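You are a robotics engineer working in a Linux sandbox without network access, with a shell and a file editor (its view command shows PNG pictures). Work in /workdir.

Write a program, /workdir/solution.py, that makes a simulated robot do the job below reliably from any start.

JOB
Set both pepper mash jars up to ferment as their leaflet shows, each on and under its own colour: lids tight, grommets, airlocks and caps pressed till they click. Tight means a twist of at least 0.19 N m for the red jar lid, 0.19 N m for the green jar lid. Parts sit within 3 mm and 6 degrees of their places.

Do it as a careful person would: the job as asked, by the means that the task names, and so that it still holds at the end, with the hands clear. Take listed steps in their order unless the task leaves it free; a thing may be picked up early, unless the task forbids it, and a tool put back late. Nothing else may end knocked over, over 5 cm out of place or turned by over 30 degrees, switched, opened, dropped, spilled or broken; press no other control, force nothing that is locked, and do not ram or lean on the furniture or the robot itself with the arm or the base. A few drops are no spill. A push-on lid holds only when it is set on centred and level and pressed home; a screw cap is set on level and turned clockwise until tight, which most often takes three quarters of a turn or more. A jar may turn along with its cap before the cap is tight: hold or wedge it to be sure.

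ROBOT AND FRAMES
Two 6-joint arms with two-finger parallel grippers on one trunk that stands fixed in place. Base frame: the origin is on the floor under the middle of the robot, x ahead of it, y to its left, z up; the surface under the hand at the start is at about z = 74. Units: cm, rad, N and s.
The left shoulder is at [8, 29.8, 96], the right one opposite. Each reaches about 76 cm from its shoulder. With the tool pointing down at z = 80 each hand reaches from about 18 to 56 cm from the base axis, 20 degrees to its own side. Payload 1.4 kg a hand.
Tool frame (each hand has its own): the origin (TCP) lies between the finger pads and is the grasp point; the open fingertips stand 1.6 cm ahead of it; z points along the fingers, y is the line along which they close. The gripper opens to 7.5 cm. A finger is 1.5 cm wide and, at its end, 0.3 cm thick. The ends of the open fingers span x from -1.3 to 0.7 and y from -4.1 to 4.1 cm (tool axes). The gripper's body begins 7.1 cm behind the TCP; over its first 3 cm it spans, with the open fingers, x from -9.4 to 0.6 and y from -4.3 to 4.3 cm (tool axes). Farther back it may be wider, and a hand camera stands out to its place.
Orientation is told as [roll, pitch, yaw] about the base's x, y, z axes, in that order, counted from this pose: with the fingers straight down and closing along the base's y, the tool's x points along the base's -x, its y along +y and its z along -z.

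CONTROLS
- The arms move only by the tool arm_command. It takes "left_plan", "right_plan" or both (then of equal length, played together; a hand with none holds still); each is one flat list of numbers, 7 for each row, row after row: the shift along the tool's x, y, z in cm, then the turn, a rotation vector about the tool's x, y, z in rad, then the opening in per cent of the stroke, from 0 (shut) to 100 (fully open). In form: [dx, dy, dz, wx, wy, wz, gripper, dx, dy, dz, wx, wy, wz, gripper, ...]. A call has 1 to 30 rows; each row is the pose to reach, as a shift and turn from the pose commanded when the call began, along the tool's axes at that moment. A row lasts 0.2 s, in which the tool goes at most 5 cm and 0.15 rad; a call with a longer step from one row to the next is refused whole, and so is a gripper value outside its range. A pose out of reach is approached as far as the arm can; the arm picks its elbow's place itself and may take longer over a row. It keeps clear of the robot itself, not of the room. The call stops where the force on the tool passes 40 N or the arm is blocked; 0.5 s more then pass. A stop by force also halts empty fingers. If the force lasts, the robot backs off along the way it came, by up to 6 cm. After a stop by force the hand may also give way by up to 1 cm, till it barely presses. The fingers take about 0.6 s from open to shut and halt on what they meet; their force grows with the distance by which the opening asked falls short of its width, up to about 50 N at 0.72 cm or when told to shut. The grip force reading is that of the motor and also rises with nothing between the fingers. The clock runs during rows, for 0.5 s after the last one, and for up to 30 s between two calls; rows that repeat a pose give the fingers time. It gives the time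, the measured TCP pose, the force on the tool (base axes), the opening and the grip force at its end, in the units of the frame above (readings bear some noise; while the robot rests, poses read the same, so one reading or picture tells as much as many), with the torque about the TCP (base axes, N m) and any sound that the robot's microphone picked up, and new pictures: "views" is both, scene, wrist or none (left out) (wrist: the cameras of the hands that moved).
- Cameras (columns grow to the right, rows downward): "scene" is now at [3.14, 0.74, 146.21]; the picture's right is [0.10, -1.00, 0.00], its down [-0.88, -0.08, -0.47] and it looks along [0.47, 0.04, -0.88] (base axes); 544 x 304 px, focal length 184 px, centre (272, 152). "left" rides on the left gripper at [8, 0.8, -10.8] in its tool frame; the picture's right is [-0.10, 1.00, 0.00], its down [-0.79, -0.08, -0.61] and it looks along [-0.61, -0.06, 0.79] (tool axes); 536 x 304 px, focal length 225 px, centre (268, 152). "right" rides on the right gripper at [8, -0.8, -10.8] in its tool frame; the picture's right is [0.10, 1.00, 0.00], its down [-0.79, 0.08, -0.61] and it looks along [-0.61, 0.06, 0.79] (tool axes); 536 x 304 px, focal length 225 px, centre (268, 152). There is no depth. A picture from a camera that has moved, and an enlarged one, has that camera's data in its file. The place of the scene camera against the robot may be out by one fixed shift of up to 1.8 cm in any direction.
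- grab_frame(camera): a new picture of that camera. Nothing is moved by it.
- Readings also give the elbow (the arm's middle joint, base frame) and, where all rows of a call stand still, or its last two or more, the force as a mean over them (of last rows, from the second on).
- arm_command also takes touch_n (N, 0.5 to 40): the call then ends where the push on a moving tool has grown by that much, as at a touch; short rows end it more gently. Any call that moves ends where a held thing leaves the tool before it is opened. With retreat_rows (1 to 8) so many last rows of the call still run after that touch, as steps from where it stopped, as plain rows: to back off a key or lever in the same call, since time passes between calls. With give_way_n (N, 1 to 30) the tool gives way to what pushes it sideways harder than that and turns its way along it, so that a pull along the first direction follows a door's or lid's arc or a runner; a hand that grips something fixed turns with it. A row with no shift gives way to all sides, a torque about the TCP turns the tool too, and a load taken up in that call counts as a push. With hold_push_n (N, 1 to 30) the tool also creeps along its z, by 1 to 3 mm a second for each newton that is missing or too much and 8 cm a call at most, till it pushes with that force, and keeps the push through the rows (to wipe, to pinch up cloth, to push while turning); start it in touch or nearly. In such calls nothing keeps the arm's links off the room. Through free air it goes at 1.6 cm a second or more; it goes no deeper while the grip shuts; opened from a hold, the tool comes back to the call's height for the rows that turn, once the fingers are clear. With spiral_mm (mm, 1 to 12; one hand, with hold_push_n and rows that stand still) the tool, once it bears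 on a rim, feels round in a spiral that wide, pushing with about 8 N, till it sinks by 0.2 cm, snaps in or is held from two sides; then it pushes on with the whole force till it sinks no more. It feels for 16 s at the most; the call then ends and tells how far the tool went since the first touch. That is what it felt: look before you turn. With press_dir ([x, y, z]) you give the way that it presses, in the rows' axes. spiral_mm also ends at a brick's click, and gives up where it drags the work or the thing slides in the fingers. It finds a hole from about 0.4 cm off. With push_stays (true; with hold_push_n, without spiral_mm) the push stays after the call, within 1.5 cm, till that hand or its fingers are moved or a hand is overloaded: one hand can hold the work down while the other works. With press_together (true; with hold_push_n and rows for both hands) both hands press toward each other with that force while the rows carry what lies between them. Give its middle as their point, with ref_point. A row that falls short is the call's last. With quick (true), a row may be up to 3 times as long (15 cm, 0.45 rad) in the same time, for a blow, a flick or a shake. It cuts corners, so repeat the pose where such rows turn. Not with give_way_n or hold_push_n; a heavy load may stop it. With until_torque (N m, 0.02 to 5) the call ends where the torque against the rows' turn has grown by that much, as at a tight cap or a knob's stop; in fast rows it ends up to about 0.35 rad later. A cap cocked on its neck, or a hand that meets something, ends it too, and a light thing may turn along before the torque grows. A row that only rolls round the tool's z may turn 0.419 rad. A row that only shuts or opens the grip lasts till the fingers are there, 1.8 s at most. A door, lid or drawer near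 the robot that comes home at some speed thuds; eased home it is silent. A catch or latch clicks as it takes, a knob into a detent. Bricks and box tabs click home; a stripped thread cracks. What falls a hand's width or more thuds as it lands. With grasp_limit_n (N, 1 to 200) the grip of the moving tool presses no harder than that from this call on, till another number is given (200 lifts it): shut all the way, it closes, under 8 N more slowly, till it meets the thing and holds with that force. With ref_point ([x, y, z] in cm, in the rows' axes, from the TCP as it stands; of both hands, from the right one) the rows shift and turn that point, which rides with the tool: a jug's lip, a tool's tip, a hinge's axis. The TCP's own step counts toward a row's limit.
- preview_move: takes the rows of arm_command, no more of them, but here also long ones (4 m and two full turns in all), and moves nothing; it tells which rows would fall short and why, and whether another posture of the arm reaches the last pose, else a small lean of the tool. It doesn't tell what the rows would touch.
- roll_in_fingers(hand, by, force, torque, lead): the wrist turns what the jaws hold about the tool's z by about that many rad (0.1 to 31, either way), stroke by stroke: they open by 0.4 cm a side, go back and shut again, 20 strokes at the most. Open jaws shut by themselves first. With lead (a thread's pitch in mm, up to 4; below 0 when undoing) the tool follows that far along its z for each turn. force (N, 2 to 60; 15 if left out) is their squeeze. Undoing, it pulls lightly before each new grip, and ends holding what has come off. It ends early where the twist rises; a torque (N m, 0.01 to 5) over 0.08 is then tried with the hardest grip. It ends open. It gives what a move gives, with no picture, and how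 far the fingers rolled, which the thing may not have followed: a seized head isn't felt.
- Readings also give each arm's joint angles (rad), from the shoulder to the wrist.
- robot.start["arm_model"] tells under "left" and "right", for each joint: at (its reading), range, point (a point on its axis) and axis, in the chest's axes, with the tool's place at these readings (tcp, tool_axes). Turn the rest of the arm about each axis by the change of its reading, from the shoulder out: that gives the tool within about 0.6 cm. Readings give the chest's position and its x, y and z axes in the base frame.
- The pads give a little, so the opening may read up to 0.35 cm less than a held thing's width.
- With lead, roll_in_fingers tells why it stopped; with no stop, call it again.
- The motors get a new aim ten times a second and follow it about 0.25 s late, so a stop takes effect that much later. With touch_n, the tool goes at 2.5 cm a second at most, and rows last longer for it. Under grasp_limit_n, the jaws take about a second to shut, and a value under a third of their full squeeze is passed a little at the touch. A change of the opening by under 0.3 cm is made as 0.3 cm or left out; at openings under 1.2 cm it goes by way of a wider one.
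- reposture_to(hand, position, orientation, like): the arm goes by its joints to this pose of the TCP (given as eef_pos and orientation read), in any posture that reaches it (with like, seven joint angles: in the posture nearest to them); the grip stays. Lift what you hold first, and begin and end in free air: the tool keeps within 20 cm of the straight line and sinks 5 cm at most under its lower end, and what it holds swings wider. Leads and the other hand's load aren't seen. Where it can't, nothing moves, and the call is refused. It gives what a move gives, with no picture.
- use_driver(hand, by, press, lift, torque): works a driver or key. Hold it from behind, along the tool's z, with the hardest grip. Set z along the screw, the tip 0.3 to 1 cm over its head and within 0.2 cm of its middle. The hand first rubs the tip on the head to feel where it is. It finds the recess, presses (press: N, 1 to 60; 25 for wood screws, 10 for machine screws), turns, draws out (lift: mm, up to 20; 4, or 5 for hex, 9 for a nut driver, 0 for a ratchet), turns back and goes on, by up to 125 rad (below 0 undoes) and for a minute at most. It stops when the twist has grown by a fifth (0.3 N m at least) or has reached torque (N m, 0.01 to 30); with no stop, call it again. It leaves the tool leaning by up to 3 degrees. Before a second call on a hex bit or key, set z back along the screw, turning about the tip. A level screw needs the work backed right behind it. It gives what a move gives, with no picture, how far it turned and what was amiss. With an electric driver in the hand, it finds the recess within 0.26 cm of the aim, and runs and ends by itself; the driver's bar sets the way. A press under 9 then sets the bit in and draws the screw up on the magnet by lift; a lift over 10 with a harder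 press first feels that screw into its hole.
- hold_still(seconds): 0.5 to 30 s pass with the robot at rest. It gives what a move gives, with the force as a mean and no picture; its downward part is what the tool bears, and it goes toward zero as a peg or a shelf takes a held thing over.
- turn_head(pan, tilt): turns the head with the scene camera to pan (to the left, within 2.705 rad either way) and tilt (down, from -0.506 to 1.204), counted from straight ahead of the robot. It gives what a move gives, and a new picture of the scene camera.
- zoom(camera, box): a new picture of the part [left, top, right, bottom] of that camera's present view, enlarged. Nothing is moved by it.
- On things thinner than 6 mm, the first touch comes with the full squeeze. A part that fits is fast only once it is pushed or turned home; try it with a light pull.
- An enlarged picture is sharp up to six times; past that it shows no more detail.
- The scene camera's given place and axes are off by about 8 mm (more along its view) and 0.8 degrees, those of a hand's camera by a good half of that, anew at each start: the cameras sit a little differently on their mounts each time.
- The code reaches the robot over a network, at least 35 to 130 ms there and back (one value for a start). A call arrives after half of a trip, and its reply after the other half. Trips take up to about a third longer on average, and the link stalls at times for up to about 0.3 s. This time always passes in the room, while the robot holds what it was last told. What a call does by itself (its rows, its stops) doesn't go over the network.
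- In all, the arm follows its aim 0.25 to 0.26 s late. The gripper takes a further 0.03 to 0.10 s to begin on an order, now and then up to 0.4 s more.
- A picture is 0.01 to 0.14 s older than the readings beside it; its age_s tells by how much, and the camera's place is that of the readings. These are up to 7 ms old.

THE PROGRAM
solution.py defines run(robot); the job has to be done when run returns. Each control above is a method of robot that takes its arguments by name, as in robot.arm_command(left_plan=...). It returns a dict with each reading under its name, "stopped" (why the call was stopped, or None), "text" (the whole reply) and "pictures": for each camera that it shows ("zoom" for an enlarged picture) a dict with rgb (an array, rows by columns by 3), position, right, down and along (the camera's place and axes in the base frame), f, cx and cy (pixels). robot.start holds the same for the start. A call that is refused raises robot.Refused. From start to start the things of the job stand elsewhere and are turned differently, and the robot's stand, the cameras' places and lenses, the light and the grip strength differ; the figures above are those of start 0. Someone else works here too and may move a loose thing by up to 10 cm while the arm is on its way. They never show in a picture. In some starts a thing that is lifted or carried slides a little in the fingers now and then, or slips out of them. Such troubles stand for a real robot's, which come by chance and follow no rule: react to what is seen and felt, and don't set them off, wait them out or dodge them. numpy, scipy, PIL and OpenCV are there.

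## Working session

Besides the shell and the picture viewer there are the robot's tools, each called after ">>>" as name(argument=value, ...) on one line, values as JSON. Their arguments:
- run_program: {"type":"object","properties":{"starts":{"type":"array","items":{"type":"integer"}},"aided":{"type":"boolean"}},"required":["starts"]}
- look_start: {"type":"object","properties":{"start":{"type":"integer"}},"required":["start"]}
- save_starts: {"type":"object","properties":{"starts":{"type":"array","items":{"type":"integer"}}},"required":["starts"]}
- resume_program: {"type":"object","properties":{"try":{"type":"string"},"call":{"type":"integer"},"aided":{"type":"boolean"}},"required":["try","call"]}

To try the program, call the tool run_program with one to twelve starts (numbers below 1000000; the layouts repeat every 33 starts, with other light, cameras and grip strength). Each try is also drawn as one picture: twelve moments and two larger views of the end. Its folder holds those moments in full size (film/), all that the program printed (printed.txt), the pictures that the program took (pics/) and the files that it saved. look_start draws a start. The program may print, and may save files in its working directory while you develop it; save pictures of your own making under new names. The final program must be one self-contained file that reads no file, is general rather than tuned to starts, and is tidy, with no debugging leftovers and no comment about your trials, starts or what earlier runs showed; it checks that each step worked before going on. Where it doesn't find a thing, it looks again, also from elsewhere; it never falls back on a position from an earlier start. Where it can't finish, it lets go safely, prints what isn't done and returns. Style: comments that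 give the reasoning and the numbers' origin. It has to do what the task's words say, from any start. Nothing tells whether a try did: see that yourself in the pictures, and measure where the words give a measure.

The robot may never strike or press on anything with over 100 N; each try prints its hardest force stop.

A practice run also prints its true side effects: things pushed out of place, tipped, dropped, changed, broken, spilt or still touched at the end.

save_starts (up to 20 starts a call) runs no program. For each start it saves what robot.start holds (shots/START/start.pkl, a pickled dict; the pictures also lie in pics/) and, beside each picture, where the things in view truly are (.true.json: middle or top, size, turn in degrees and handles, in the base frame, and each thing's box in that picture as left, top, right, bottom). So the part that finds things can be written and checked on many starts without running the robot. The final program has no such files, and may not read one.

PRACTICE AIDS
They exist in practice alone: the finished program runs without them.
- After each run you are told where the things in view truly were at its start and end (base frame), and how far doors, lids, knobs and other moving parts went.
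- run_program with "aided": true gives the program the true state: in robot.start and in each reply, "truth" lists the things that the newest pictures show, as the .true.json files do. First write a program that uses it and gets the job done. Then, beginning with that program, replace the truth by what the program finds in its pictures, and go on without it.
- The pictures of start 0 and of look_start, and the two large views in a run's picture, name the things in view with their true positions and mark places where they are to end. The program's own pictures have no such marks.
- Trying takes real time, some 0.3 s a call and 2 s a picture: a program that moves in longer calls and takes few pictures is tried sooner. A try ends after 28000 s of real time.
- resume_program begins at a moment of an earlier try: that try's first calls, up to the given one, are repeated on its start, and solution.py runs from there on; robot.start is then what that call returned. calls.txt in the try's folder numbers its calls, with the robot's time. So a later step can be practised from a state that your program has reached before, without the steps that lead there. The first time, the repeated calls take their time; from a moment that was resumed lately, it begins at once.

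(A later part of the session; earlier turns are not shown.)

```bash
cd /workdir && cat src/g_hand.py src/h_bench.py
```

```text
# ---------------------------------------------------------------------------
# A hand: where it truly is, and how to move it in spite of its soft joints
# ---------------------------------------------------------------------------

# From the readings while stepping in free air and while pressing on the table: a joint is a
# spring (N m/rad) with friction (N m), which grows by a share of the torque that it bears.
STIFFNESS = np.array([80.0, 80.0, 80.0, 10.0, 10.0, 10.0])
FRICTION = np.array([0.28, 0.26, 0.28, 0.06, 0.055, 0.055])
FRICTION_SHARE = np.array([0.085, 0.085, 0.085, 0.04, 0.085, 0.085])
PULSE_GAIN = np.array([0.4, 0.7, 0.3, 0.1, 0.4, 0.4])  # how much more than a small step its pulse must be
# From pictures of known things: the true angles differ from the read ones by fixed offsets,
# by a slack that changes with the posture, by backlash at the base and by give at the wrist.
OFFSET, SLACK = np.radians([1.0, 1.7, 1.7, 1.7, 1.7, 2.0]), np.radians([0.1, 0.08, 0.1, 0.14, 0.14, 0.14])
BACKLASH, WRIST_GIVE = 0.003, 0.005
FULL_GAP = 7.5
# Rough weights: the link (see links()), how many joints carry it, its middle, and newtons.
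WEIGHTS = [(0, 2, (0, 0, 13), 14.0), (1, 3, (0, 0, 12), 10.0), (2, 4, (0, 0, 4), 7.0), (4, 6, (-4.4, 0, -10.5), 11.0)]

# Slices through a finger: height along the tool, its two edges, and its thickness.
FINGER = np.array([(1.55, -0.3, 0.65, 0.3), (0.8, -1.1, 0.72, 0.42), (0.0, -1.9, 0.8, 0.5), (-1.0, -2.6, 0.9, 0.65),
                   (-2.0, -3.3, 1.0, 1.05), (-3.2, -4.1, 1.15, 1.5), (-4.6, -6.0, 1.3, 2.05), (-6.0, -8.5, 1.4, 2.5)])


def finger_points(gap, grow=0.0):
    """Points on both fingers in the tool's frame: finger, slice, point, coordinate."""
    return np.array([[[(x, s * (gap / 2 + y), z + grow) for x in (far - grow, (far + near) / 2, near + grow)
                       for y in (-grow, thick + grow)] for z, far, near, thick in FINGER] for s in (-1, 1)])


def own_weight(q, side):
    """The torques (N m) with which the joints hold the arm up."""
    frames, screws, total = links(q, side), jacobian(q, side), 0.0
    for link, joints, middle, weight in WEIGHTS:
        lever = np.cross((frames[link] @ np.r_[middle, 1.0])[..., :3], UP)
        total = total + weight * (np.arange(6) < joints) * (screws[..., 2, :] + (lever[..., None] * screws[..., 3:, :]).sum(-2)) / 100
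    return total


class Overload(Exception):
    """The hand met something that it should not have met."""


class Hand:
    def __init__(self, robot, belief, name):
        self.robot, self.belief, self.name, self.side = robot, belief, name, SIDE[name]
        self.error = np.zeros(12)  # offsets, then slack
        self.flank = 0.0  # the way the base joint last turned, -1 to 1
        self.held = self.grasp = self.taken = None  # the part, its grip, and the tool's pose on it at first
        self.load, self.opening = 0.0, FULL_GAP
        self.sounds, self.dropped = "", False
        self.take(robot.start)
        self.aim = self.read
        belief.enrol(self, np.r_[OFFSET, SLACK])
        self.picture = robot.start["pictures"][name]
        mount = inverse(self.read) @ camera_pose(self.picture)
        self.camera = Node(belief, self, self.pose @ mount, spread(0.45, 0.45, 0.4, 0.4))
        self.fingers = [Thing(self, kind, None, self.pose @ shift(y=side * FULL_GAP / 2), np.zeros(6))
                        for kind, side in (("left finger", 1), ("right finger", -1))]

    def take(self, reply):
        """The joint angles are read more finely than the tool's orientation, and its position more finely still."""
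        self.gap = reply[self.name + "_finger_gap"]
        self.force, self.moment = np.array(reply[self.name + "_contact_force"]), np.array(reply[self.name + "_moment"])
        q = np.delete(reply[self.name + "_joint angles"], 2)
        place = forward(q, self.side)[:3, 3]
        self.read_angles = q + 0.8 * np.linalg.pinv((about(place) @ jacobian(q, self.side))[:3], 0.1) @ (reply[self.name + "_eef_pos"] - place)
        self.read = forward(self.read_angles, self.side)
        self.nudge(np.zeros(12))

    def misreading(self, q, flank):
        """True less read joint angles."""
        sag = own_weight(q, self.side) * [0, 0, 0, -WRIST_GIVE, 0, 0]
        return self.error[:6] + self.error[6:] + sag - np.multiply.outer(flank, [BACKLASH, 0, 0, 0, 0, 0])

    def dead_band(self, q, effort=0.0):
        """How far each joint trails its aim."""
        return (FRICTION + FRICTION_SHARE * np.abs(own_weight(q, self.side) + effort)) / STIFFNESS

    def burden(self, q):
        return torques(q, self.side, carry(self.held.local, self.held.pivot), self.load * UP) if self.load else 0.0

    def nudge(self, step):
        self.error = self.error + step
        self.angles = self.read_angles + self.misreading(self.read_angles, self.flank)
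        self.pose = forward(self.angles, self.side)
        self.screws = jacobian(self.angles, self.side)

    def slopes(self):
        slopes = np.zeros((6, len(self.belief.covariance)))
        slopes[:, self.block] = np.c_[self.screws, self.screws]
        return slopes

    def reach(self, poses):
        """True joint angles for true poses, and how far the joints keep from their limits (rad).

        A nearly straight elbow has little reach left, so there 9 cm of reach count as one rad.
        Folded past 2.8 rad, the arm meets itself.
        """
        q, margin = solve(poses, self.side)
        read = q - self.error[:6]
        room = np.minimum(read - JOINT_LOW, JOINT_HIGH - [0, 0, 0.25, 0, 0, 0] - read).min(-1)
        bend = np.minimum(q, read)[..., 2] - ELBOW_STRAIGHT
        reserve = (UPPER_ARM + FOREARM) * (1 - np.cos(bend / 2)) * np.sign(bend) / 9
        return q, np.where(q[..., 2] > ELBOW_STRAIGHT, np.minimum(room, reserve), margin - 0.2)

    def send(self, aims, **options):
        """Plays aims for the read joint angles, in as many rows as their steps need."""
        aims = np.clip(np.r_[[solve(self.aim, self.side)[0]], aims], JOINT_LOW + [0.01, 0.01, 0.08, 0.01, 0.01, 0.01], JOINT_HIGH - 0.01)
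        poses = forward(aims, self.side)
        steps = inverse(poses[:-1]) @ poses[1:]
        counts = np.maximum(np.linalg.norm(steps[:, :3, 3], axis=1) / 4.6, np.linalg.norm(rotvec(steps[:, :3, :3]), axis=1) / 0.135)
        poses = forward(np.concatenate([np.linspace(a, b, int(count) + 2)[1:]
                                        for a, b, count in zip(aims, aims[1:], counts)]), self.side)
        for part in np.array_split(poses, -(-len(poses) // 30)):
            rows = inverse(self.aim) @ part
            rows = np.c_[rows[:, :3, 3], rotvec(rows[:, :3, :3]), np.full(len(part), 100 * self.opening / FULL_GAP)]
            reply = self.robot.arm_command(**{self.name + "_plan": rows.ravel().tolist()}, **options)
            self.take(reply)
            self.sounds += str(reply.get("heard") or "")
            self.aim = part[-1]
            if reply["stopped"]:
                self.dropped |= "left the tool" in reply["stopped"]
                self.stay()
                raise Overload(reply["stopped"])

    def stay(self):
        """A stop leaves the robot with an aim that it doesn't tell, so it is given a known one."""
        self.aim = self.read
        try:
            self.take(self.robot.reposture_to(
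                hand=self.name, position=self.aim[:3, 3].tolist(), like=np.insert(self.read_angles, 2, 0).tolist(),
                orientation=Rotation.from_matrix(self.aim[:3, :3] @ TOOL_DOWN).as_euler("xyz").tolist()))
        except self.robot.Refused:
            pass  # the unknown aim is less than a centimetre from here

    def move(self, aims, steps):
        """Plays the aims, and books what the steps of the joints do to their backlash and slack."""
        start = self.read_angles[0]
        try:
            self.send(aims)
        finally:
            for step in steps[:, 0] + (self.read_angles[0] - start - steps[:, 0].sum()) / len(steps):
                self.flank = np.clip(self.flank + step / BACKLASH, -1, 1)
            keep = 0.95 * np.exp(-np.abs(steps).sum(0).max() / 0.3)
            self.error[6:] *= keep
            self.belief.loosen(self, np.r_[np.full(6, 1e-4), SLACK * np.sqrt(1 - keep ** 2)], np.repeat([1.0, keep], 6))
            self.nudge(np.zeros(12))

    def follow(self, path, push=0.0, at=(0.0, 0.0, 0.0)):
        """Goes through true joint angles, one set a row, leading each joint by its dead band.

        Meanwhile a point of the tool is to push down with so many newtons.
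        Just aiming lower would also push sideways, by half as much.
        """
        steps = np.diff(np.r_[[self.angles], path], axis=0)
        ways, flanks = [np.zeros(6)], [self.flank]
        for step in steps:
            ways.append(np.clip(ways[-1] + step / 0.002, -1, 1))
            flanks.append(np.clip(flanks[-1] + step[0] / 0.001, -1, 1))
        effort = torques(path, self.side, at, -np.multiply.outer(push, UP)) + self.burden(path)
        leads = self.dead_band(path, effort) * ways[1:]
        self.move(path - self.misreading(path, np.array(flanks[1:])) + leads + effort / STIFFNESS, steps)

    def jog(self, step):
        """Moves some joints a little and rests all of them in the middle of their dead bands.

        A short pulse lands within 3 mrad; a slow ramp sticks and slips, and scatters twice as far.
        """
        burden = self.burden(self.angles)
        rest = self.read_angles + step + burden / STIFFNESS
        pulse = np.sign(step) * (self.dead_band(self.angles, burden) + 0.002) + np.clip(PULSE_GAIN * step, -0.01, 0.01)
        self.move(np.array([rest + pulse, rest]), step[None])

    def glide(self, *poses, speed=8.0):
        """Goes straight through the poses at so many cm/s, easing off at the end."""
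        path, start = [], self.pose
        for pose in poses:
            step = offset_from(pose, start, np.zeros(3))
            rows = int(np.ceil(max(np.linalg.norm(step[:3]), 15 * np.linalg.norm(step[3:])) / (0.2 * speed) + 0.01))
            share = np.arange(1, rows + 1) / rows
            if pose is poses[-1]:
                share = np.sin(np.arange(1, rows + 2) / (rows + 1) * np.pi / 2)
            path.append(between(start, pose, share))
            start = pose
        self.follow(solve(np.concatenate(path), self.side)[0])

    def shoulder_step(self, angles, point, height):
        """The step of the shoulder alone that takes a point of the tool to the height."""
        step = np.zeros(6)
        for _ in range(2):
            place = carry(forward(angles + step, self.side), point)
            step[1] += (height - place[2]) / (about(place) @ jacobian(angles + step, self.side))[2, 1]
        return step

    def take_aim(self, goal, point, over, within=0.05):
        """Hovers so that sink() will land a point of the tool where the goal has it.

        A move of all joints scatters by a millimetre, since the big ones stick and slip. So
        the wrist makes the last corrections, and then only the shoulder moves.
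        Tells whether the hand had to move.
        """
        height = carry(goal, point)[2]
        scale = np.r_[within, within, 0.01, np.radians([1.2, 1.2, 0.8])]
        for attempt in range(10):
            landing = self.angles + self.shoulder_step(self.angles, point, height)
            miss = offset_from(goal, forward(landing, self.side), point) / scale
            if max(np.hypot(*miss[:2]) / (1 + attempt / 10), *np.abs(miss[3:]) / (1 + attempt / 3)) < 1:
                break
            slopes = about(carry(goal, point)) @ jacobian(landing, self.side) / scale[:, None]
            step = np.linalg.lstsq(slopes, miss, rcond=None)[0]
            step[np.abs(step) < [0.012, 0, 0.014, 0, 0, 0]] = 0
            free = [1, 3, 4, 5]
            step[free] += np.linalg.lstsq(slopes[:, free], miss - slopes @ step, rcond=None)[0]
            step[np.abs(step) < [0, 9, 0, 0.0013, 0.0013, 0.005]] = 0
            if abs(carry(forward(self.angles + step, self.side), point)[2] - height - over) > 0.5 * over:
                step += self.shoulder_step(self.angles + step, point, height + over)
            self.jog(step)
        return attempt > 0

    def sink(self, point, height, within=0.08, stride=0.9):
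        """Takes a point of the tool up or down to the height by the shoulder alone.

        Tells whether it got there; on what is in the way it presses with about 2 N.
        """
        for _ in range(6):
            before = carry(self.pose, point)[2]
            if abs(height - before) < within:
                return True
            way = np.clip(height - before, -stride, stride)
            self.jog(self.shoulder_step(self.angles, point, before + way))
            if abs(way) > 0.3 and (carry(self.pose, point)[2] - before) / way < 0.25:
                break
        return False

    def grip(self, opening, force=None):
        self.opening = float(np.clip(opening, 0, FULL_GAP))
        self.send(solve(self.aim, self.side)[0][None], **({"grasp_limit_n": force} if force else {}))

    def finger_hulls(self):
        """For each finger the corners of two convex pieces that enclose it."""
        fingers = carry(self.pose, finger_points(self.gap, 0.08 + 2 * self.camera.doubt(self)))
        return [[finger[part].reshape(-1, 3) for part in (slice(0, 4), slice(3, 8))] for finger in fingers]


# ---------------------------------------------------------------------------
# The bench: what stands where, how to look at it, and how to get about without touching it
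# ---------------------------------------------------------------------------

# Balls that stand for an arm, by pictures of it: link (see links()), centre and radius.
BALLS = ([(0, (0, 0, z), 4.8) for z in (11, 17, 22)] + [(1, (0, 0, 0), 5.8)]
         + [(1, (-1, 0, z), 4.8) for z in (6, 11, 16, 21)] + [(2, (0, 0, 0), 4.6)]
         + [(2, (x, 0, WRIST_LINK), 3.8) for x in (0, -4, -7.5)]
         + [(4, (-HAND_CRANK, 0, z), 3.3) for z in (-11, -14)]
         + [(4, (x, y, -8.2), 1.9) for x in (-7.9, -4.4, -0.9) for y in (-3, 0, 3)]
         + [(4, (x, 0, -12.3), 1.2) for x in (1, 3.5, 6)] + [(4, (8.7, 0, -11.7), 2.4)])
RADII = np.array([radius for _, _, radius in BALLS])
FAR = 4.0  # distances are of no interest beyond this
# What the robot keeps its hands away from, as preview_move tells, seen from an arm's yaw axis:
# the plate that the arms stand on, and the arm's own foot.
BODY = Shape(drums=[(8.0, 60, 106)], boxes=[np.array([(-40, -72, 60), (12, 12, 86)])])

PARTS = ([("leaflet", None), ("stand", None), ("rack", None), ("rack", None)]
         + [(kind, colour) for kind in ("lid", "cap", "jar", "grommet", "airlock") for colour in ("red", "green")]
         + [("weight", None), ("weight", None), ("bell", None), ("bell", None)])  # the surest finds first


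def balls(q, side):
    frames = links(q, side)
    return np.stack([(frames[link] @ np.r_[centre, 1.0])[..., :3] for link, centre, _ in BALLS], -2)


def parked(hand):
    """High and to the side, where an arm hides nothing from the scene camera and its own camera sees the stand."""
    return tool_pose((24, 32 * hand.side - 1, 111), -0.2 * hand.side, np.radians(36))


class Trouble(Exception):
    """A step went wrong in a way that calls for a new look at the table."""


class Bench:
    def __init__(self, robot):
        self.robot, self.belief = robot, Belief()
        self.hands = [Hand(robot, self.belief, name) for name in SIDE]
        # The scene camera's error along the table is booked on the table and all that is on it.
        self.table = Node(self.belief, None, np.eye(4), spread(0.9, 0, 0, 0.7))
        self.parts = [Thing(self.table, kind, colour, np.eye(4), np.zeros(6)) for kind, colour in PARTS]
        self.stand, self.known = self.parts[1], []
        self.random = np.random.default_rng(0)
        for hand in self.hands:
            fit([self.view(hand, hand.picture)], hand.fingers, [])
            hand.glide(parked(hand), speed=15)
        picture = robot.turn_head(pan=0.13, tilt=0.98)["pictures"]["scene"]
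        self.camera = Node(self.belief, self.table, camera_pose(picture), spread(0.01, 0.8, 0.7, 0.01))
        self.overview = View(picture, self.camera)
        self.extent = table_extent(self.overview)
        self.furnish()
        self.survey()
        self.take_bearings()

    def furnish(self):
        """A wall runs along the table's left and far edges, and a fridge stands at its right."""
        (near, right), (far, left) = self.extent
        SHAPES["top"] = Shape(boxes=[np.array([(near, right, 0), (far, left, TABLE_Z)])])
        SHAPES["walls"] = Shape(boxes=np.array([[(-99, left + 0.5, 0), (199, 199, 199)], [(far, -199, 0), (199, 199, 199)],
                                                [(near - 6, -199, 0), (199, right - 2.5, 87)]]))
        SHAPES["plate"] = Shape(boxes=[np.array([(-30, -42, 80), (16, 42, 89)])])  # hides near things from the hands
        self.top, self.walls, self.plate = (Thing(self.table, kind, None, self.table.pose, np.zeros(6))
                                            for kind in ("top", "walls", "plate"))
        self.to_come = [Thing(self.stand, "finished jar", None, self.stand.pose @ shift(x, POCKET_Y), np.zeros(6))
                        for x in (-POCKET_X, POCKET_X)]

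    @contextmanager
    def imagine(self, more=(), less=()):
        """For planning with things that are not there yet, or without some that are."""
        known = self.known
        self.known = [thing for thing in known if thing not in less] + list(more)
        try:
            yield
        finally:
            self.known = known

    def loose(self, part):
        return part.parent is self.table

    def stack(self, thing):
        """The thing, all that it stands on and, but for the stand, all that is fitted to these."""
        under = self.stack(thing.parent) if isinstance(thing.parent, Thing) else []
        return under + [part for part in self.known if part.parent is thing and (thing.kind != "stand")] + [thing]

    def other(self, hand):
        return self.hands[hand is self.hands[0]]

    def make_way(self, worker=None):
        for hand in self.hands:
            if hand is not worker:
                self.travel(hand, parked(hand))
                if hand.opening > 2 and not hand.held:
                    hand.grip(1.5)  # open fingers would hide the stand from its camera

    def survey(self):
        """Checks all things in an enlarged scene picture and looks for those that are missing."""
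        self.make_way()
        low, high = self.extent
        pixels = self.overview.project(lattice(np.r_[low, TABLE_Z], np.r_[high, TABLE_Z + 9]))
        size = np.array([self.overview.width, self.overview.height])
        tile = size // 4
        counts = np.minimum(np.ceil(np.ptp(pixels, axis=0) / tile).astype(int), 4)
        corner = np.clip((pixels.min(0) + pixels.max(0) - counts * tile) // 2, 0, size - counts * tile).astype(int)
        view = View(stitch([self.robot.zoom(camera="scene", box=np.r_[at, at + tile].tolist())["pictures"]["zoom"]
                            for at in corner + tile * np.array(list(np.ndindex(*counts)))]), self.camera)
        first = not self.known
        for part in filter(self.loose, self.known):
            self.belief.loosen(part, spread(0.3, 0, 0, 3))
        for part, share in fit([view], self.known, self.known).items():
            if share < 0.3 and self.loose(part):
                self.known.remove(part)
        self.find(view)
        if first:
            self.extent = table_extent(view)
            self.furnish()

    def find(self, view):
        tint, found = tints(view, *self.extent), []
        for part in self.parts:
            if part not in self.known:
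                if part.kind == "leaflet":
                    pose, sigma = find_leaflet(view, tint, self.extent), spread(0.7, 0.1, 1.0, 1.0)
                else:
                    score, pose = locate(view, tint, self.extent, part, self.known, resting_poses(part.kind))
                    pose, sigma = pose if score > FOUND else None, spread(0.5, 0.02, 0.2, 5)
                if pose is not None:
                    part.put(self.table, pose, sigma)
                    self.known.append(part)
                    found.append(part)
        fit([view], found, self.known)

    def view(self, hand, picture):
        """A view through a hand's camera, with that gripper and the other arm masked."""
        other, bare = self.other(hand), View(picture, hand.camera)
        covers = sum(hand.finger_hulls(), [carry(hand.pose, lattice((-10, -6.5, -7.5), (1.6, 6.5, -6.2)))])
        near_finger = other.finger_hulls()[int(carry(inverse(other.pose), bare.eye)[1] > 0)]
        arm = balls(other.angles, other.side)[:, None] + RADII[:, None, None] * unit(lattice(-np.ones(3), np.ones(3)))
        return View(picture, hand.camera, covers + [hull for hull in near_finger + list(arm) if bare.depth(hull).min() > 3])

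    def landmarks(self):
        """The printed lines of the leaflet would be mistaken for its edges."""
        return [thing for thing in self.known if thing.kind != "leaflet"]

    def take_bearings(self):
        """The first picture of a hand's camera may be 3 cm off, so it should show many things.

        Pictures in three postures tell the errors of the joints from those of the table's place.
        """
        for hand in self.hands:
            self.make_way(hand)
            hand.opening = FULL_GAP
            for pose in (tool_pose((30, 5 + 17 * hand.side, 96), -0.3 * hand.side, 0.15),
                         tool_pose((40, 3 + 12 * hand.side, 97), -0.4 * hand.side, 0.45), parked(hand)):
                self.travel(hand, pose)
                picture = self.robot.grab_frame(camera=hand.name)["pictures"][hand.name]
                fit([self.view(hand, picture)], self.landmarks() + hand.fingers, self.known + [self.plate])

    def close_up(self, hand, focus):
        """An enlarged picture round the things."""
        sketch = View(hand.picture, hand.camera)
        pixels = sketch.project(np.concatenate([carry(thing.pose, thing.shape.skin()) for thing in focus]))
        size = np.array([sketch.width, sketch.height])
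        border = sketch.scale(focus[0]) * (0.8 + 2 * focus[0].doubt(hand))
        box = np.rint(size * np.clip(((np.ptp(pixels, axis=0) + 2 * border) / size).max(), 1 / 6, 0.7))
        corner = np.clip((pixels.min(0) + pixels.max(0) - box) // 2, 0, size - box)
        reply = self.robot.zoom(camera=hand.name, box=np.r_[corner, corner + box].astype(int).tolist())
        return self.view(hand, reply["pictures"]["zoom"])

    def look(self, hand, *focus, wide=False):
        """One camera tells depth only to 3 mm or so, so that of the parked hand looks on from the side.

        Gives for each thing the best share of its edges that a picture has met.
        """
        views, onlooker = [self.close_up(hand, focus)], self.other(hand)
        sketch = View(onlooker.picture, onlooker.camera)
        if sketch.inside(sketch.project(focus[0].middle)):
            # What counts in its picture is how the things stand to each other, not where they are.
            self.belief.loosen(onlooker, np.r_[np.zeros(6), SLACK / 2])
            views.append(self.close_up(onlooker, focus))
        around = [self.view(hand, self.robot.grab_frame(camera=hand.name)["pictures"][hand.name])] if wide else []
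        fingers = hand.fingers if hand.gap > 7.4 else []
        things, focus = self.landmarks() + fingers, sum((self.stack(thing) for thing in focus), fingers)
        met = fit(views + around, things, self.known + [self.plate], focus)
        if met.get(hand.held, 1) < 0.5 and follow_slide(views, hand.held):
            met = fit(views + around, things, self.known + [self.plate], focus)
        return met

    def clearance(self, hand, q, gap, spare=()):
        """For each set of joint angles the least distance between the arm and anything else.

        The fingers and what they hold may touch the things to spare.
        """
        tips = finger_points(gap).reshape(-1, 3)
        if hand.held:
            tips = np.r_[tips, carry(hand.held.local, hand.held.shape.skin())]
        arm = balls(q, hand.side)
        points = np.concatenate([arm, carry(forward(q, hand.side), tips)], 1)
        radii = np.r_[RADII, np.zeros(len(tips))]
        other = self.other(hand)
        theirs = np.r_[balls(other.angles, other.side), [other.pose[:3, 3] - 2 * other.pose[:3, 2]]]
        apart = cdist(arm.reshape(-1, 3), theirs) - np.r_[RADII, 6.0]
        least = np.minimum((apart.min(1).reshape(len(q), -1) - RADII).min(1) - 1.5, FAR)
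        as_read = (balls(q - hand.error[:6], hand.side) * [1, hand.side, 1] - YAW_AXIS * [1, 1, 0])[:, 8:]
        least = np.minimum(least, (BODY.distance(as_read) - RADII[8:]).min(1))
        for thing in self.known + [self.top, self.walls]:
            if thing is not hand.held:
                count = len(RADII) if thing in spare else len(radii)
                rows, columns = np.nonzero(cdist(points[:, :count].reshape(-1, 3), [thing.middle]).reshape(len(q), -1)
                                           < radii[:count] + thing.shape.size + FAR)
                distance = thing.shape.distance(carry(inverse(thing.pose), points[rows, columns])) - radii[columns]
                np.minimum.at(least, rows, distance)
        return least

    def detours(self, hand, start, goal):
        """Ways to the goal as lists of poses: straight, up and over, and then by chance."""
        yield [goal]
        shoulder = YAW_AXIS * [1, hand.side, 1]

        def moved(pose, height, back):
            towards = unit((shoulder - pose[:3, 3]) * [1, 1, 0])
            return frame(p=back * towards + max(height - pose[2, 3], 0) * UP) @ pose

        for height in range(80, 110, 4):
            for leave, arrive in ((0, 0), (0, 7), (7, 0), (7, 7), (15, 15)):
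                yield [moved(start, height, leave), moved(goal, height, arrive), goal]
        lean = np.arccos(np.clip(-start[2, 2], -1, 1))
        for _ in range(300):
            bearing, radius = self.random.uniform(-1.2, 0.4) * hand.side, self.random.uniform(22, 50)
            point = shoulder + (radius * np.cos(bearing), radius * np.sin(bearing), self.random.uniform(-10, 14))
            via = tool_pose(point, bearing + self.random.uniform(-0.4, 0.4), lean if hand.load else self.random.uniform(0.2, 1.0))
            height, back = self.random.uniform(76, 98), self.random.uniform(0, 8)
            yield [moved(start, height, back), via, moved(goal, height, back), goal]

    def travel(self, hand, goal, spare=()):
        """Goes to the goal with room to spare, and the slower the less room there is."""
        start = hand.pose
        if np.linalg.norm(offset_from(goal, start, np.zeros(3)) * [1, 1, 1, 22, 22, 22]) < 1.2:
            return
        gap = max(hand.gap, hand.opening)
        ends, limits = hand.reach(np.array([start, goal]))
        room_at_ends = self.clearance(hand, ends, gap, spare)
        if limits[1] < 0 or room_at_ends[1] < -0.2:
            raise Trouble(f"no room for the {hand.name} hand")
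        for wish in (2.5, 1.2):
            for corners in self.detours(hand, start, goal):
                legs = [np.linalg.norm(offset_from(b, a, np.zeros(3)) * [1, 1, 1, 22, 22, 22]) for a, b in zip([start] + corners, corners)]
                poses = np.concatenate([between(a, b, np.linspace(0, 1, int(leg) + 2)[1:])
                                        for a, b, leg in zip([start] + corners, corners, legs)])
                q, margin = hand.reach(poses)
                if margin.min() < min(0.06, limits.min() - 0.01):
                    continue
                way = np.concatenate([sum(legs[:i]) + np.linspace(0, leg, int(leg) + 2)[1:] for i, leg in enumerate(legs)])
                room = self.clearance(hand, q, gap, spare)
                needed = np.minimum(room_at_ends[0] + 0.12 * way, room_at_ends[1] + 0.12 * (way[-1] - way)) - 0.25
                if (room > np.minimum(needed, wish)).all():
                    to_corner = np.abs(way[:, None] - np.cumsum([0] + legs)).min(1)
                    speed = np.minimum(np.minimum(5 + 5 * np.maximum(room, 0), 5 + 3 * to_corner), 14 if hand.load else 21)
                    clock = np.cumsum(np.diff(np.r_[0, way]) / speed)
                    ticks = np.linspace(0, clock[-1], int(clock[-1] / 0.2) + 2)[1:]
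                    q = np.r_[[hand.angles], q]
                    hand.follow(np.stack([np.interp(ticks, np.r_[0, clock], angle) for angle in q.T], 1))
                    if np.abs(hand.angles - q[-1]).max() > 0.05:
                        hand.stay()
                        raise Trouble(f"the {hand.name} hand has fallen short")
                    return
        raise Trouble(f"no free way for the {hand.name} hand")
```

```bash
cd /workdir && cat src/j_job.py src/k_fit.py src/l_run.py
```

```text
# ---------------------------------------------------------------------------
# Picking a part up and putting it down
# ---------------------------------------------------------------------------

SEEN = 0.25  # the least share of met edges for a thing that is where it is thought to be
JAR_WEIGHT = 2.9  # N, from how far the joints give under it; the other parts are too light to tell


def has_slid(hand):
    """Less than this is made up for by the aim; more calls for a new grip."""
    slide = offset_from(hand.held.local, inverse(hand.taken), carry(hand.taken, PINCH))
    return np.linalg.norm(slide[:3]) > 0.8 or abs(slide[4]) > np.radians(12)


def see(bench, hand, part, *host, wide=False):
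    """Looks at the part and its host, and once more with a wider search if one doesn't show.

    The glass of a jar may hardly show, so the stand bears witness for a jar that is in it.
    """
    witnesses = [thing.parent if thing.kind == "jar" else thing for thing in host]
    for attempt in range(2):
        met = bench.look(hand, part, *host, wide=wide or attempt > 0)
        missing = [thing for thing in [part] + witnesses if met.get(thing, SEEN) < SEEN]
        if not missing:
            if hand.held and has_slid(hand):
                raise Trouble(f"the {part.name} has slid in the fingers")
            return met
        for thing in missing:
            if thing is part and not bench.loose(part):
                bench.belief.loosen(part, spread(0.4, 0.3, 4, 6))
            else:
                bench.belief.loosen(bench.stack(thing)[0], spread(0.8, 0, 0, 5))
    raise Trouble(f"the {missing[0].name} is not where it should be")


def lookout(bench, hand, part, tool):
    """A pose back from the grip that shows the whole part, with the fingers higher than any loose jar.

    It is as like the grip as may be, since the errors of the joints change with the posture.
    """
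    outward = (part.middle - YAW_AXIS * [1, hand.side, 1])[:2]
    plain = tool_pose(tool[:3, 3], np.arctan2(*outward[::-1]), np.radians([20, 50]))
    turned = np.concatenate([[tool]] + [between(tool, pose, [0.3, 0.6, 1.0]) for pose in plain])
    poses = np.concatenate([shift(z=up) @ turned @ shift(z=-back) for back in (7, 10, 13, 16) for up in (0, 2, 4, 6)])
    q, margin = hand.reach(poses)
    room = bench.clearance(hand, q, hand.opening)
    view = View(hand.picture, hand.camera)
    skin = carry(hand.pose @ inverse(poses) @ part.pose, part.shape.skin())  # as it would stand before the camera
    score = np.minimum(margin / 0.15, 1) + np.minimum(room / 2.5, 1) + np.minimum(poses[:, 2, 3] - 86, 0) / 6
    score += 3 * view.inside(view.project(skin), 15).mean(1) - 9 * ((margin < 0.03) | (room < 0.3))
    score -= np.linalg.norm(poses[:, :3, 3] - tool[:3, 3], axis=1) / 50 + np.linalg.norm(poses[:, :3, :3] - tool[:3, :3], axis=(1, 2))
    return poses[np.argmax(score)]


def close_on(hand, part, grip):
    hand.grip(0, min(grip.squeeze, 6))  # under 8 N the fingers close slowly and jolt nothing
    if grip.squeeze > 6:
        hand.grip(0, grip.squeeze)
    pinched, closing = carry(part.pose, grip.height * UP), hand.pose[:3, 1]
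    pose, skew, extra = part.pose, 0.0, 0.15 * grip.width
    if grip.skews.any():
        # A barrel that is taken askew turns square to the pads as far as the gap tells; they are 2 cm wide.
        skew = wrap(np.arctan2(pose[1, 2], pose[0, 2]) - np.arctan2(closing[1], closing[0]) - np.pi / 2, np.pi)
        widest = grip.width * (1 / np.cos(skew) - 1) + 2.0 * abs(np.tan(skew))
        pose = nudged(pose, np.r_[np.zeros(5), -skew * np.clip(1 - (hand.gap - grip.width) / widest, 0, 1)], pinched)
        extra += widest
    if not 0.6 * grip.width < hand.gap < grip.width + extra:
        hand.grip(grip.opening)
        raise Trouble(f"the fingers missed the {part.name}")
    centred = frame(p=closing * (closing @ (hand.pose[:3, 3] - pinched))) @ pose
    part.put(hand, centred, np.r_[0.15, 0.05, 0.15, np.radians([1.5, 2.5, 1.5]) + 0.2 * abs(skew)])
    hand.held, hand.grasp, hand.taken, hand.dropped = part, grip, inverse(part.local), False


def pick_up(bench, hand, part, grip, hold):
    bench.make_way(hand)
    hand.opening = grip.opening
    bench.travel(hand, lookout(bench, hand, part, part.pose @ hold))
    bench.belief.loosen(part, spread(0.15, 0, 0, 2))
    see(bench, hand, part, wide=True)
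    # Someone may have moved it meanwhile, so it is looked at before the fingers come down beside it.
    tips = carry(part.pose @ hold, finger_points(grip.opening))[..., 2].min()
    for over in (carry(part.pose, part.shape.skin())[:, 2].max() + 0.7 - tips, 0.7):
        tool, spare = shift(z=over) @ part.pose @ hold, [bench.top] + bench.stack(part)
        if over == 0.7 or ease(bench, hand, tool, grip.opening, spare) > 0:
            bench.travel(hand, tool, spare)
            see(bench, hand, part)
    hand.take_aim(part.pose @ hold, PINCH, 0.7, within=0.08)
    hand.sink(PINCH, carry(part.pose @ hold, PINCH)[2], within=0.12, stride=0.45)
    close_on(hand, part, grip)
    hand.load = JAR_WEIGHT * (part.kind == "jar")
    hand.glide(shift(z=2.5) @ hand.pose, speed=5)
    see(bench, hand, part)


def let_go(hand, parent, sigma, by=1.3):
    part = hand.held
    pose = part.pose
    hand.held, hand.load = None, 0.0
    hand.grip(hand.grasp.width + by)
    part.put(parent, pose, sigma)


def withdraw(hand):
    hand.glide(shift(z=2.0) @ hand.pose @ shift(z=-1.5), speed=6)


def put_down(bench, hand, spots):
    """Puts the held part down at the one of the spots that suits the hand best.

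    One that has swung far in the fingers may have to be set on its edge and tip the last bit.
    """
    part, opening = hand.held, hand.grasp.width + 1.3
    poses = spun(spots[:, None], SPINS).reshape(-1, 4, 4)
    skin, fingers = carry(part.local, part.shape.skin()), finger_points(opening).reshape(-1, 3)
    for hold in between(inverse(part.local), hand.taken, [0, 0.4, 0.7, 1]):
        tools = poses @ hold
        bottom, tips = ((tools[:, 2, :3] @ points.T).min(1) for points in (skin, fingers))
        tools[:, 2, 3] = TABLE_Z - np.minimum(bottom, tips - 0.15)
        fall = np.maximum(bottom - tips + 0.15, 0)
        score = ease(bench, hand, tools, opening, [bench.top]) * np.exp(-fall / 0.3) * (fall < 2.5)
        if score.max() > 0:
            break
    else:
        raise Trouble(f"there is no place to put the {part.name} down")
    tool, pose = tools[np.argmax(score)], poses[np.argmax(score)]
    bench.travel(hand, shift(z=2.0) @ tool)
    bench.look(hand, part, wide=True)
    points = np.r_[carry(part.local, part.shape.skin()), fingers]
    lowest = points[np.argmin(points @ hand.pose[2, :3])]
    hand.glide(shift(z=TABLE_Z + 0.5 - carry(tool, lowest)[2]) @ tool, speed=4)
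    hand.load = 0.0
    hand.sink(lowest, TABLE_Z - 0.25, within=0.15, stride=0.4)
    pose[:2, 3] = part.pose[:2, 3]
    let_go(hand, bench.table, np.zeros(6))
    part.put(bench.table, pose, spread(0.3, 0.02, 0.2, 6))
    withdraw(hand)


def movable(bench):
    return [part for part in bench.known if part.kind in STANDING and bench.loose(part)]


def set_aside(bench, part):
    hand, grip, hold, spot = plan_move(bench, part, None)
    pick_up(bench, hand, part, grip, hold)
    put_down(bench, hand, spot[None])


def clear_the_way(bench):
    """Parts that the finished jars would cut off are fetched out while that can still be done."""
    for part in movable(bench):
        with bench.imagine(more=bench.to_come):
            later = pick_ease(bench, part)
        if part.kind != "jar" and later < 0.2 and pick_ease(bench, part) > max(1.5 * later, 0):
            set_aside(bench, part)


def make_room(bench, part):
    """Sets aside a neighbour that keeps the fingers from the part."""
    for other in sorted(movable(bench), key=lambda other: np.linalg.norm(other.middle - part.middle))[:5]:
        with bench.imagine(less=[other]):
            helps = other is not part and pick_ease(bench, part) > 0
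        if helps and pick_ease(bench, other) > 0:
            return set_aside(bench, other)


def fetch(bench, seat):
    """Gives a hand that holds the part for the seat in such a way that it reaches the seat."""
    for _ in range(4):
        parts = [part for part in bench.known if part.kind == seat.kind and part.colour in (seat.colour, None)
                 and (bench.loose(part) or part is seat.part)]
        if not parts:
            raise Trouble(f"no {seat.kind} is to be seen")
        part = min(parts, key=lambda part: np.linalg.norm(part.middle - seat.at(0)[:3, 3]) + 99 * (pick_ease(bench, part) <= 0))
        if pick_ease(bench, part) <= 0:
            make_room(bench, part)
        hand, grip, hold, spot = plan_move(bench, part, seat, shun=0.4 * seat.failures)
        pick_up(bench, hand, part, grip, hold)
        if spot is None:
            return hand
        put_down(bench, hand, spot[None])
    raise Trouble(f"no grip on the {part.name} reaches its place")


# ---------------------------------------------------------------------------
# Fitting a part
# ---------------------------------------------------------------------------

# The leaflet's steps: the part, what it goes on, and heights of its bottom over that thing's
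# bottom, measured in pictures: where it first can touch, under which it surely has gone in,
# where it is let go, and where it is home.
STEPS = [("jar", "stand", 3.15, 2.65, 1.1, 1.2), ("weight", "jar", 9.15, 8.65, 5.9, 5.82),
         ("lid", "jar", 9.15, 8.7, 8.25, 7.8), ("grommet", "lid", 1.73, 1.55, 1.25, 1.31),
         ("airlock", "grommet", 1.5, 0.9, -0.2, -0.15), ("bell", "airlock", 6.7, 6.2, 5.2, 3.1),
         ("cap", "airlock", 6.7, 6.35, 5.9, 5.85)]
BORE = {"weight": 2.12, "bell": 1.55}  # the radius of the mouth that a part is sunk into
PLAY = {"jar": 0.1, "weight": 0.5, "bell": 0.15}  # how far a part that is home can be off its seat's axis
# Where a part is tried in turn, in cm from where the pictures put its seat. A jar is also turned,
# since pictures tell its turn to 2 degrees or so and its pocket allows no more.
PECKS = [(0, 0)] * 2 + [(r * np.cos(2.4 * i), r * np.sin(2.4 * i)) for i, r in enumerate(np.linspace(0.1, 0.3, 11))]
JAR_PECKS = [(0, 0)] * 4 + PECKS[:-4]
JAR_TURNS = np.radians([0, 3.5, -3.5, 0, 7, -7, 0, 2.5, -2.5, 0, 2.5, -2.5, 0])
LET_SINK = 0.45  # how far the fingers open in a mouth
FINGERTIPS = Grip(1.3, 0, 1.52)  # on a grommet or a cap; this far apart they stand beside the grommet's hole
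PUSHES = (8, 17, 22, 27, 32)  # N; the fits click at 20 N at the most
# The twist is read from the motors. A lid that runs free reads 0.08 to 0.2 N m, mostly friction
# of the joints, so a reading that has grown by 0.3 N m is well over the 0.19 N m that are asked for.
FREE_TWIST, RISE, TIGHT = 0.14, 0.11, 0.3


class Seat:
    """The place of one part."""

    def __init__(self, colour, under, kind, mouth, inside, release, home):
        self.colour, self.under, self.kind = colour, under, kind
        self.mouth, self.inside, self.release, self.home = mouth, inside, release, home
        self.centre = shift(POCKET_X * (1 if colour == "green" else -1), POCKET_Y) if kind == "jar" else np.eye(4)
        self.part, self.failures = None, 0
        self.fast = self.done = False  # fast: the part has clicked in or is on its thread

    @property
    def host(self):
        return self.under.part if isinstance(self.under, Seat) else self.under

    def at(self, height):
        return self.host.pose @ self.centre @ frame(p=np.multiply.outer(height, UP))

    def miss(self):
        """The part's distance from the seat's axis, its height in the host, and its tilt in degrees."""
        pose = inverse(self.at(0)) @ self.part.pose
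        return np.hypot(*pose[:2, 3]), pose[2, 3], np.degrees(np.arccos(min(pose[2, 2], 1.0)))

    def has_taken(self):
        """Whether the part is far enough in to be left there."""
        off, height, tilt = self.miss()
        return self.fast or (off < 0.35 + PLAY.get(self.kind, 0) and height < self.inside + 0.15 and tilt < 12)

    def settle(self, height, doubt=0.02):
        """A part that is in stands upright on the seat's axis, more exactly than a picture can tell."""
        own, play = inverse(self.at(0)) @ self.part.pose, PLAY.get(self.kind, 0.01)
        yaw = np.arctan2(own[1, 0], own[0, 0])
        if self.kind == "jar":  # square to its pocket
            yaw, own[:2, 3] = yaw - wrap(yaw, np.pi / 2), 0.6 * own[:2, 3]
        own = frame(turn(2, yaw), np.r_[np.clip(own[:2, 3], -play, play), height])
        self.part.put(self.host, self.at(0) @ own, spread(0.6 * min(play, 0.15), doubt, 0.05, 1.0))


class Fitting:
    """One hand at work at a seat."""

    def __init__(self, bench, seat):
        self.bench, self.seat, self.stack = bench, seat, bench.stack(seat.host)
        self.hand = self.hold = None  # the tool's pose in the part's frame
        self.spin = self.stroke = 0.0
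        self.jar = seat
        while self.jar.kind != "jar":
            self.jar = self.jar.under

    def tool(self, height, turned=0.0):
        """The tool's pose with the part at that height, and turned clockwise by so much."""
        return spun(self.seat.at(height), self.spin - turned) @ self.hold

    @property
    def bottom(self):
        return inverse(self.hold)[:3, 3]

    @property
    def height(self):
        return carry(inverse(self.seat.at(0)) @ self.hand.pose, self.bottom)[2]

    def look(self, wide=False):
        part = self.seat.part
        met = see(self.bench, self.hand, part, self.seat.host, wide=wide)
        if self.hand.held:
            self.hold = inverse(part.local)
        return met

    def shaken(self):
        """After a touch, the part may have slid in the fingers, the jar in its pocket and the stand on the table."""
        self.bench.belief.loosen(self.stack[0], spread(0.04, 0, 0, 0.3))
        if self.hand.held:
            self.bench.belief.loosen(self.seat.part, SLIDE / 2)
        if self.jar.done:
            self.jar.settle(self.jar.home)

    def choose_spin(self, opening):
        seat = self.seat
        spins = np.arange(4) * np.pi / 2 if seat.kind == "jar" else SPINS
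        score = np.minimum(*[ease(self.bench, self.hand, spun(seat.at(height), spins) @ self.hold, opening, self.stack + [seat.part])
                             for height in (seat.release, seat.mouth + 1.5)])
        if seat.kind == "lid":  # as long a stroke as the arm makes with ease
            strokes = np.minimum.accumulate([np.roll(score, steps) for steps in range(19)])
            steps = max(np.count_nonzero(strokes.max(1) > 0.45) - 1, 4)
            score, self.stroke = strokes[steps], steps * SPINS[1]
        if score.max() <= 0:
            raise Trouble(f"the hand can't get at the place of the {seat.part.name}")
        self.spin = spins[np.argmax(score)]

    def lowest(self):
        """How low the part can be taken. The fingers must keep off the rim of a mouth, also as they open."""
        seat = self.seat
        if seat.kind not in BORE:
            return seat.release
        slices = finger_points(self.hand.grasp.width + LET_SINK)
        fingers = carry(self.hold, np.linspace(slices[:, :-1], slices[:, 1:], 8).reshape(-1, 3))
        too_wide = fingers[np.hypot(fingers[:, 0], fingers[:, 1]) > BORE[seat.kind] - 0.25]
        return max(seat.release, seat.mouth - too_wide[:, 2].min() + (0.7 if seat.kind == "bell" else 0.1))

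    def take_aim(self, height, over, aside=(0, 0), within=0.05):
        """Hovers over the height till a picture shows that nothing is left to correct."""
        for _ in range(3):
            self.look()
            if not self.hand.take_aim(shift(*aside) @ self.tool(height), self.bottom, over, within):
                break

    def bring(self):
        """Fetches the part and lowers it into the mouth. If it stays on the rim, it is lifted and aimed anew."""
        bench, seat = self.bench, self.seat
        hand = self.hand = fetch(bench, seat)
        seat.part, self.hold = hand.held, inverse(hand.held.local)
        self.choose_spin(hand.grasp.opening)
        bench.travel(hand, self.tool(seat.mouth + 1.6))
        self.shaken()
        bench.belief.loosen(seat.part, SLIDE)
        self.look(wide=True)
        for aside, self.spin in zip(JAR_PECKS if seat.kind == "jar" else PECKS, self.spin + JAR_TURNS * (seat.kind == "jar")):
            hand.glide(self.tool(seat.mouth + 0.6), speed=3)
            self.take_aim(seat.mouth, 0.6, aside, 0.05 if seat.kind in ("grommet", "jar") else 0.07)
            hand.sink(self.bottom, seat.at(max(seat.inside - 0.4, seat.release))[2, 3], within=0.12)
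            if seat.kind == "airlock":  # its stem is a tight fit all the way
                self.push(PUSHES[0])
            if self.height < seat.inside:
                break
            self.shaken()
        else:
            if seat.kind != "grommet":  # which finds its hole from this near once it is free
                raise Trouble(f"the {seat.part.name} doesn't go in")
        hand.load = 0.0
        if seat.kind == "weight":  # nothing but the aim centres it
            hand.glide(self.tool(self.lowest() + 0.5), speed=1.5)
            self.take_aim(self.lowest(), 0.5, within=0.05)
            hand.sink(self.bottom, seat.at(self.lowest())[2, 3], within=0.15)
        elif self.height > self.lowest() + 0.2 and seat.kind != "airlock":
            hand.glide(self.tool(self.lowest()), speed=1.5)

    def return_to(self, grip, opening):
        """Brings empty fingers to where they hold or press the part in the seat."""
        bench, seat = self.bench, self.seat
        score = np.array([seat_ease(bench, hand, grip, seat) * (1 + 0.5 * (hand is self.hand)) for hand in bench.hands])
        side, lean, _ = np.unravel_index(np.argmax(score), score.shape)
        hand = self.hand = bench.hands[side]
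        self.hold, hand.opening = grip.holds[lean], opening
        self.choose_spin(opening)
        bench.make_way(hand)
        bench.travel(hand, self.tool(seat.miss()[1] + 1.1))
        self.look(wide=True)
        height = seat.miss()[1]
        hand.take_aim(self.tool(height), self.bottom, 0.8, within=0.08)
        hand.sink(self.bottom, seat.at(height)[2, 3], within=0.15)

    def take_hold(self):
        """Shuts the fingers on the part in the seat, which is round, so its turn can be set at will."""
        part = self.seat.part
        part.pose = spun(frame(self.seat.at(0)[:3, :3], part.pose[:3, 3]), self.spin)
        close_on(self.hand, part, STANDING[part.kind][0])
        self.hold = inverse(part.local)

    def push(self, force):
        """Presses down and lets up in one call, since a call that ends pressed counts as blocked."""
        share = np.array([0.2, 0.4, 0.6, 0.8, 1, 1, 1, 1, 0.75, 0.5, 0.25, 0])
        start = self.height
        heights = start + (min(start, self.seat.home) - 0.15 - start) * np.maximum.accumulate(share)
        try:
            self.hand.follow(self.hand.reach(self.tool(heights))[0], push=force * share, at=self.bottom)
        except Overload:
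            pass  # the arm has given all that it can in this posture
        self.shaken()

    def press_home(self):
        for force in PUSHES:
            self.push(force)
            self.seat.fast |= "snap" in self.hand.sounds
            if self.seat.fast:
                return
        raise Trouble(f"the {self.seat.part.name} hasn't clicked")

    def twist(self):
        hand = self.hand
        return (hand.moment + np.cross(hand.pose[:3, 3] - self.seat.part.middle, hand.force) / 100)[2]

    def screw(self):
        """Turns the lid in small steps till it is tight. The pocket holds the square jar,
        and a push of 8 N keeps the lid on its thread and the stand on the table."""
        hand, hold = self.hand, self.hold
        turned, strained, free = 0.0, 0.0, [FREE_TWIST] * 3
        self.seat.fast = True
        while len(free) < 130:  # three turns
            if turned > self.stroke - 0.03:
                self.release()
                self.look()
                self.hold, back = hold, np.linspace(turned, 0, int(turned / 0.13) + 2)
                hand.follow(hand.reach(self.tool(self.seat.miss()[1], back))[0])
                self.take_hold()
                turned = 0.0
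            step = min(0.05 if strained else 0.14, self.stroke - turned)
            hand.follow(hand.reach(self.tool(self.height, turned + step * np.array([0.5, 1.0])))[0], push=8, at=self.bottom)
            turned += step
            rise = self.twist() - np.median(free)
            if rise < RISE:
                free.append(self.twist())
            strained = strained + step if rise > RISE or (strained and turned < 0.2) else 0.0
            # If the twist stays up without growing, the stand has begun to slide round.
            if rise > TIGHT or (strained > 0.5 and rise > 0.2):
                return
            if strained > 0.8:
                break
        raise Trouble(f"the {self.seat.part.name} doesn't get tight")

    def release(self):
        hand, seat = self.hand, self.seat
        if seat.kind == "lid":
            hand.follow(np.tile(hand.angles, (2, 1)), push=np.array([4, 0]), at=self.bottom)
            let_go(hand, seat.host, np.zeros(6), by=2)
            seat.settle(seat.miss()[1], doubt=0.15)
            self.bench.belief.loosen(self.stack[0], spread(0.1, 0, 0, 1))
        elif seat.kind in BORE:  # the part sinks home by itself
            let_go(hand, seat.host, np.zeros(6), by=LET_SINK)
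            seat.settle(seat.home, doubt=0.2)
            hand.glide(shift(z=2.5) @ hand.pose, speed=2.5)
        else:
            let_go(hand, seat.host, spread(0.08, 0.15, 2, 1))
        self.shaken()

    def check(self):
        """A part that is down in its seat is upright and centred by it, so its height tells most."""
        seat = self.seat
        withdraw(self.hand)
        self.look()
        off, height, tilt = seat.miss()
        if abs(height - seat.home) > (0.4 if seat.kind == "lid" else 0.6) or off > 0.7 or tilt > 10:
            raise Trouble(f"the {seat.part.name} doesn't sit right")
        seat.settle(height if seat.kind in ("lid", "cap") else seat.home, doubt=0.04)
        seat.done = True


def fit_part(bench, seat):
    """Does one step of the leaflet for one jar, or finishes it after a try that broke off."""
    work, kind = Fitting(bench, seat), seat.kind
    for hand in bench.hands:
        hand.sounds = ""
    if not (seat.part in bench.known and seat.has_taken()) or kind in ("jar", "weight", "bell"):
        work.bring()
    elif kind in ("lid", "airlock"):
        work.return_to(STANDING[kind][0], STANDING[kind][0].opening)
        work.take_hold()
    if kind == "lid":
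        work.screw()
    elif kind == "airlock":
        work.press_home()
    if work.hand:
        work.release()
    if kind in ("grommet", "cap"):
        if work.hand:
            withdraw(work.hand)
        work.return_to(FINGERTIPS, FINGERTIPS.width)
        work.press_home()
    work.check()


# ---------------------------------------------------------------------------
# The job
# ---------------------------------------------------------------------------

TRIES = 6  # for each step


def free_hands(bench, seat):
    """After a step has broken off: leaves a held part in its seat or on the table, and backs away."""
    for hand in bench.hands:
        part = hand.held
        if part:
            hand.grip(0, hand.grasp.squeeze)
            if hand.dropped or hand.gap < 0.4 * hand.grasp.width:
                let_go(hand, bench.table, np.zeros(6), by=2.5)
                bench.known.remove(part)
            elif part is seat.part and seat.has_taken():
                let_go(hand, seat.host, spread(0.1, 0.2, 2, 1))
            else:
                withdraw(hand)
                put_down(bench, hand, free_spots(bench, part))
        if bench.clearance(hand, hand.angles[None], hand.gap)[0] < 1.0:
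            withdraw(hand)


def start_afresh(bench, seat):
    """Gets the hands empty and clear and checks the table. Tells whether that has worked."""
    for _ in range(3):
        try:
            free_hands(bench, seat)
            bench.survey()
            return True
        except (Trouble, Overload) as trouble:
            print(f"While backing off: {trouble}")
    return False


def run(robot):
    bench = Bench(robot)
    seats = {}
    for kind, host, *heights in STEPS:
        for colour in ("red", "green"):
            seats[kind, colour] = Seat(colour, seats.get((host, colour), bench.stand), kind, *heights)
    stuck = set()  # the jars at which a step has failed for good
    for seat in seats.values():
        while not seat.done and seat.colour not in stuck:
            try:
                if seat.failures < 2:
                    clear_the_way(bench)
                fit_part(bench, seat)
            except (Trouble, Overload) as trouble:
                print(f"{seat.colour} {seat.kind}: {trouble}")
                seat.failures += 1
                if not start_afresh(bench, seat):
                    stuck = {"red", "green"}
                if seat.failures == TRIES:
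                    stuck.add(seat.colour)
    start_afresh(bench, seat)
    for seat in seats.values():
        if not seat.done:
            print(f"Not done: the {seat.kind} of the {seat.colour} jar")
```

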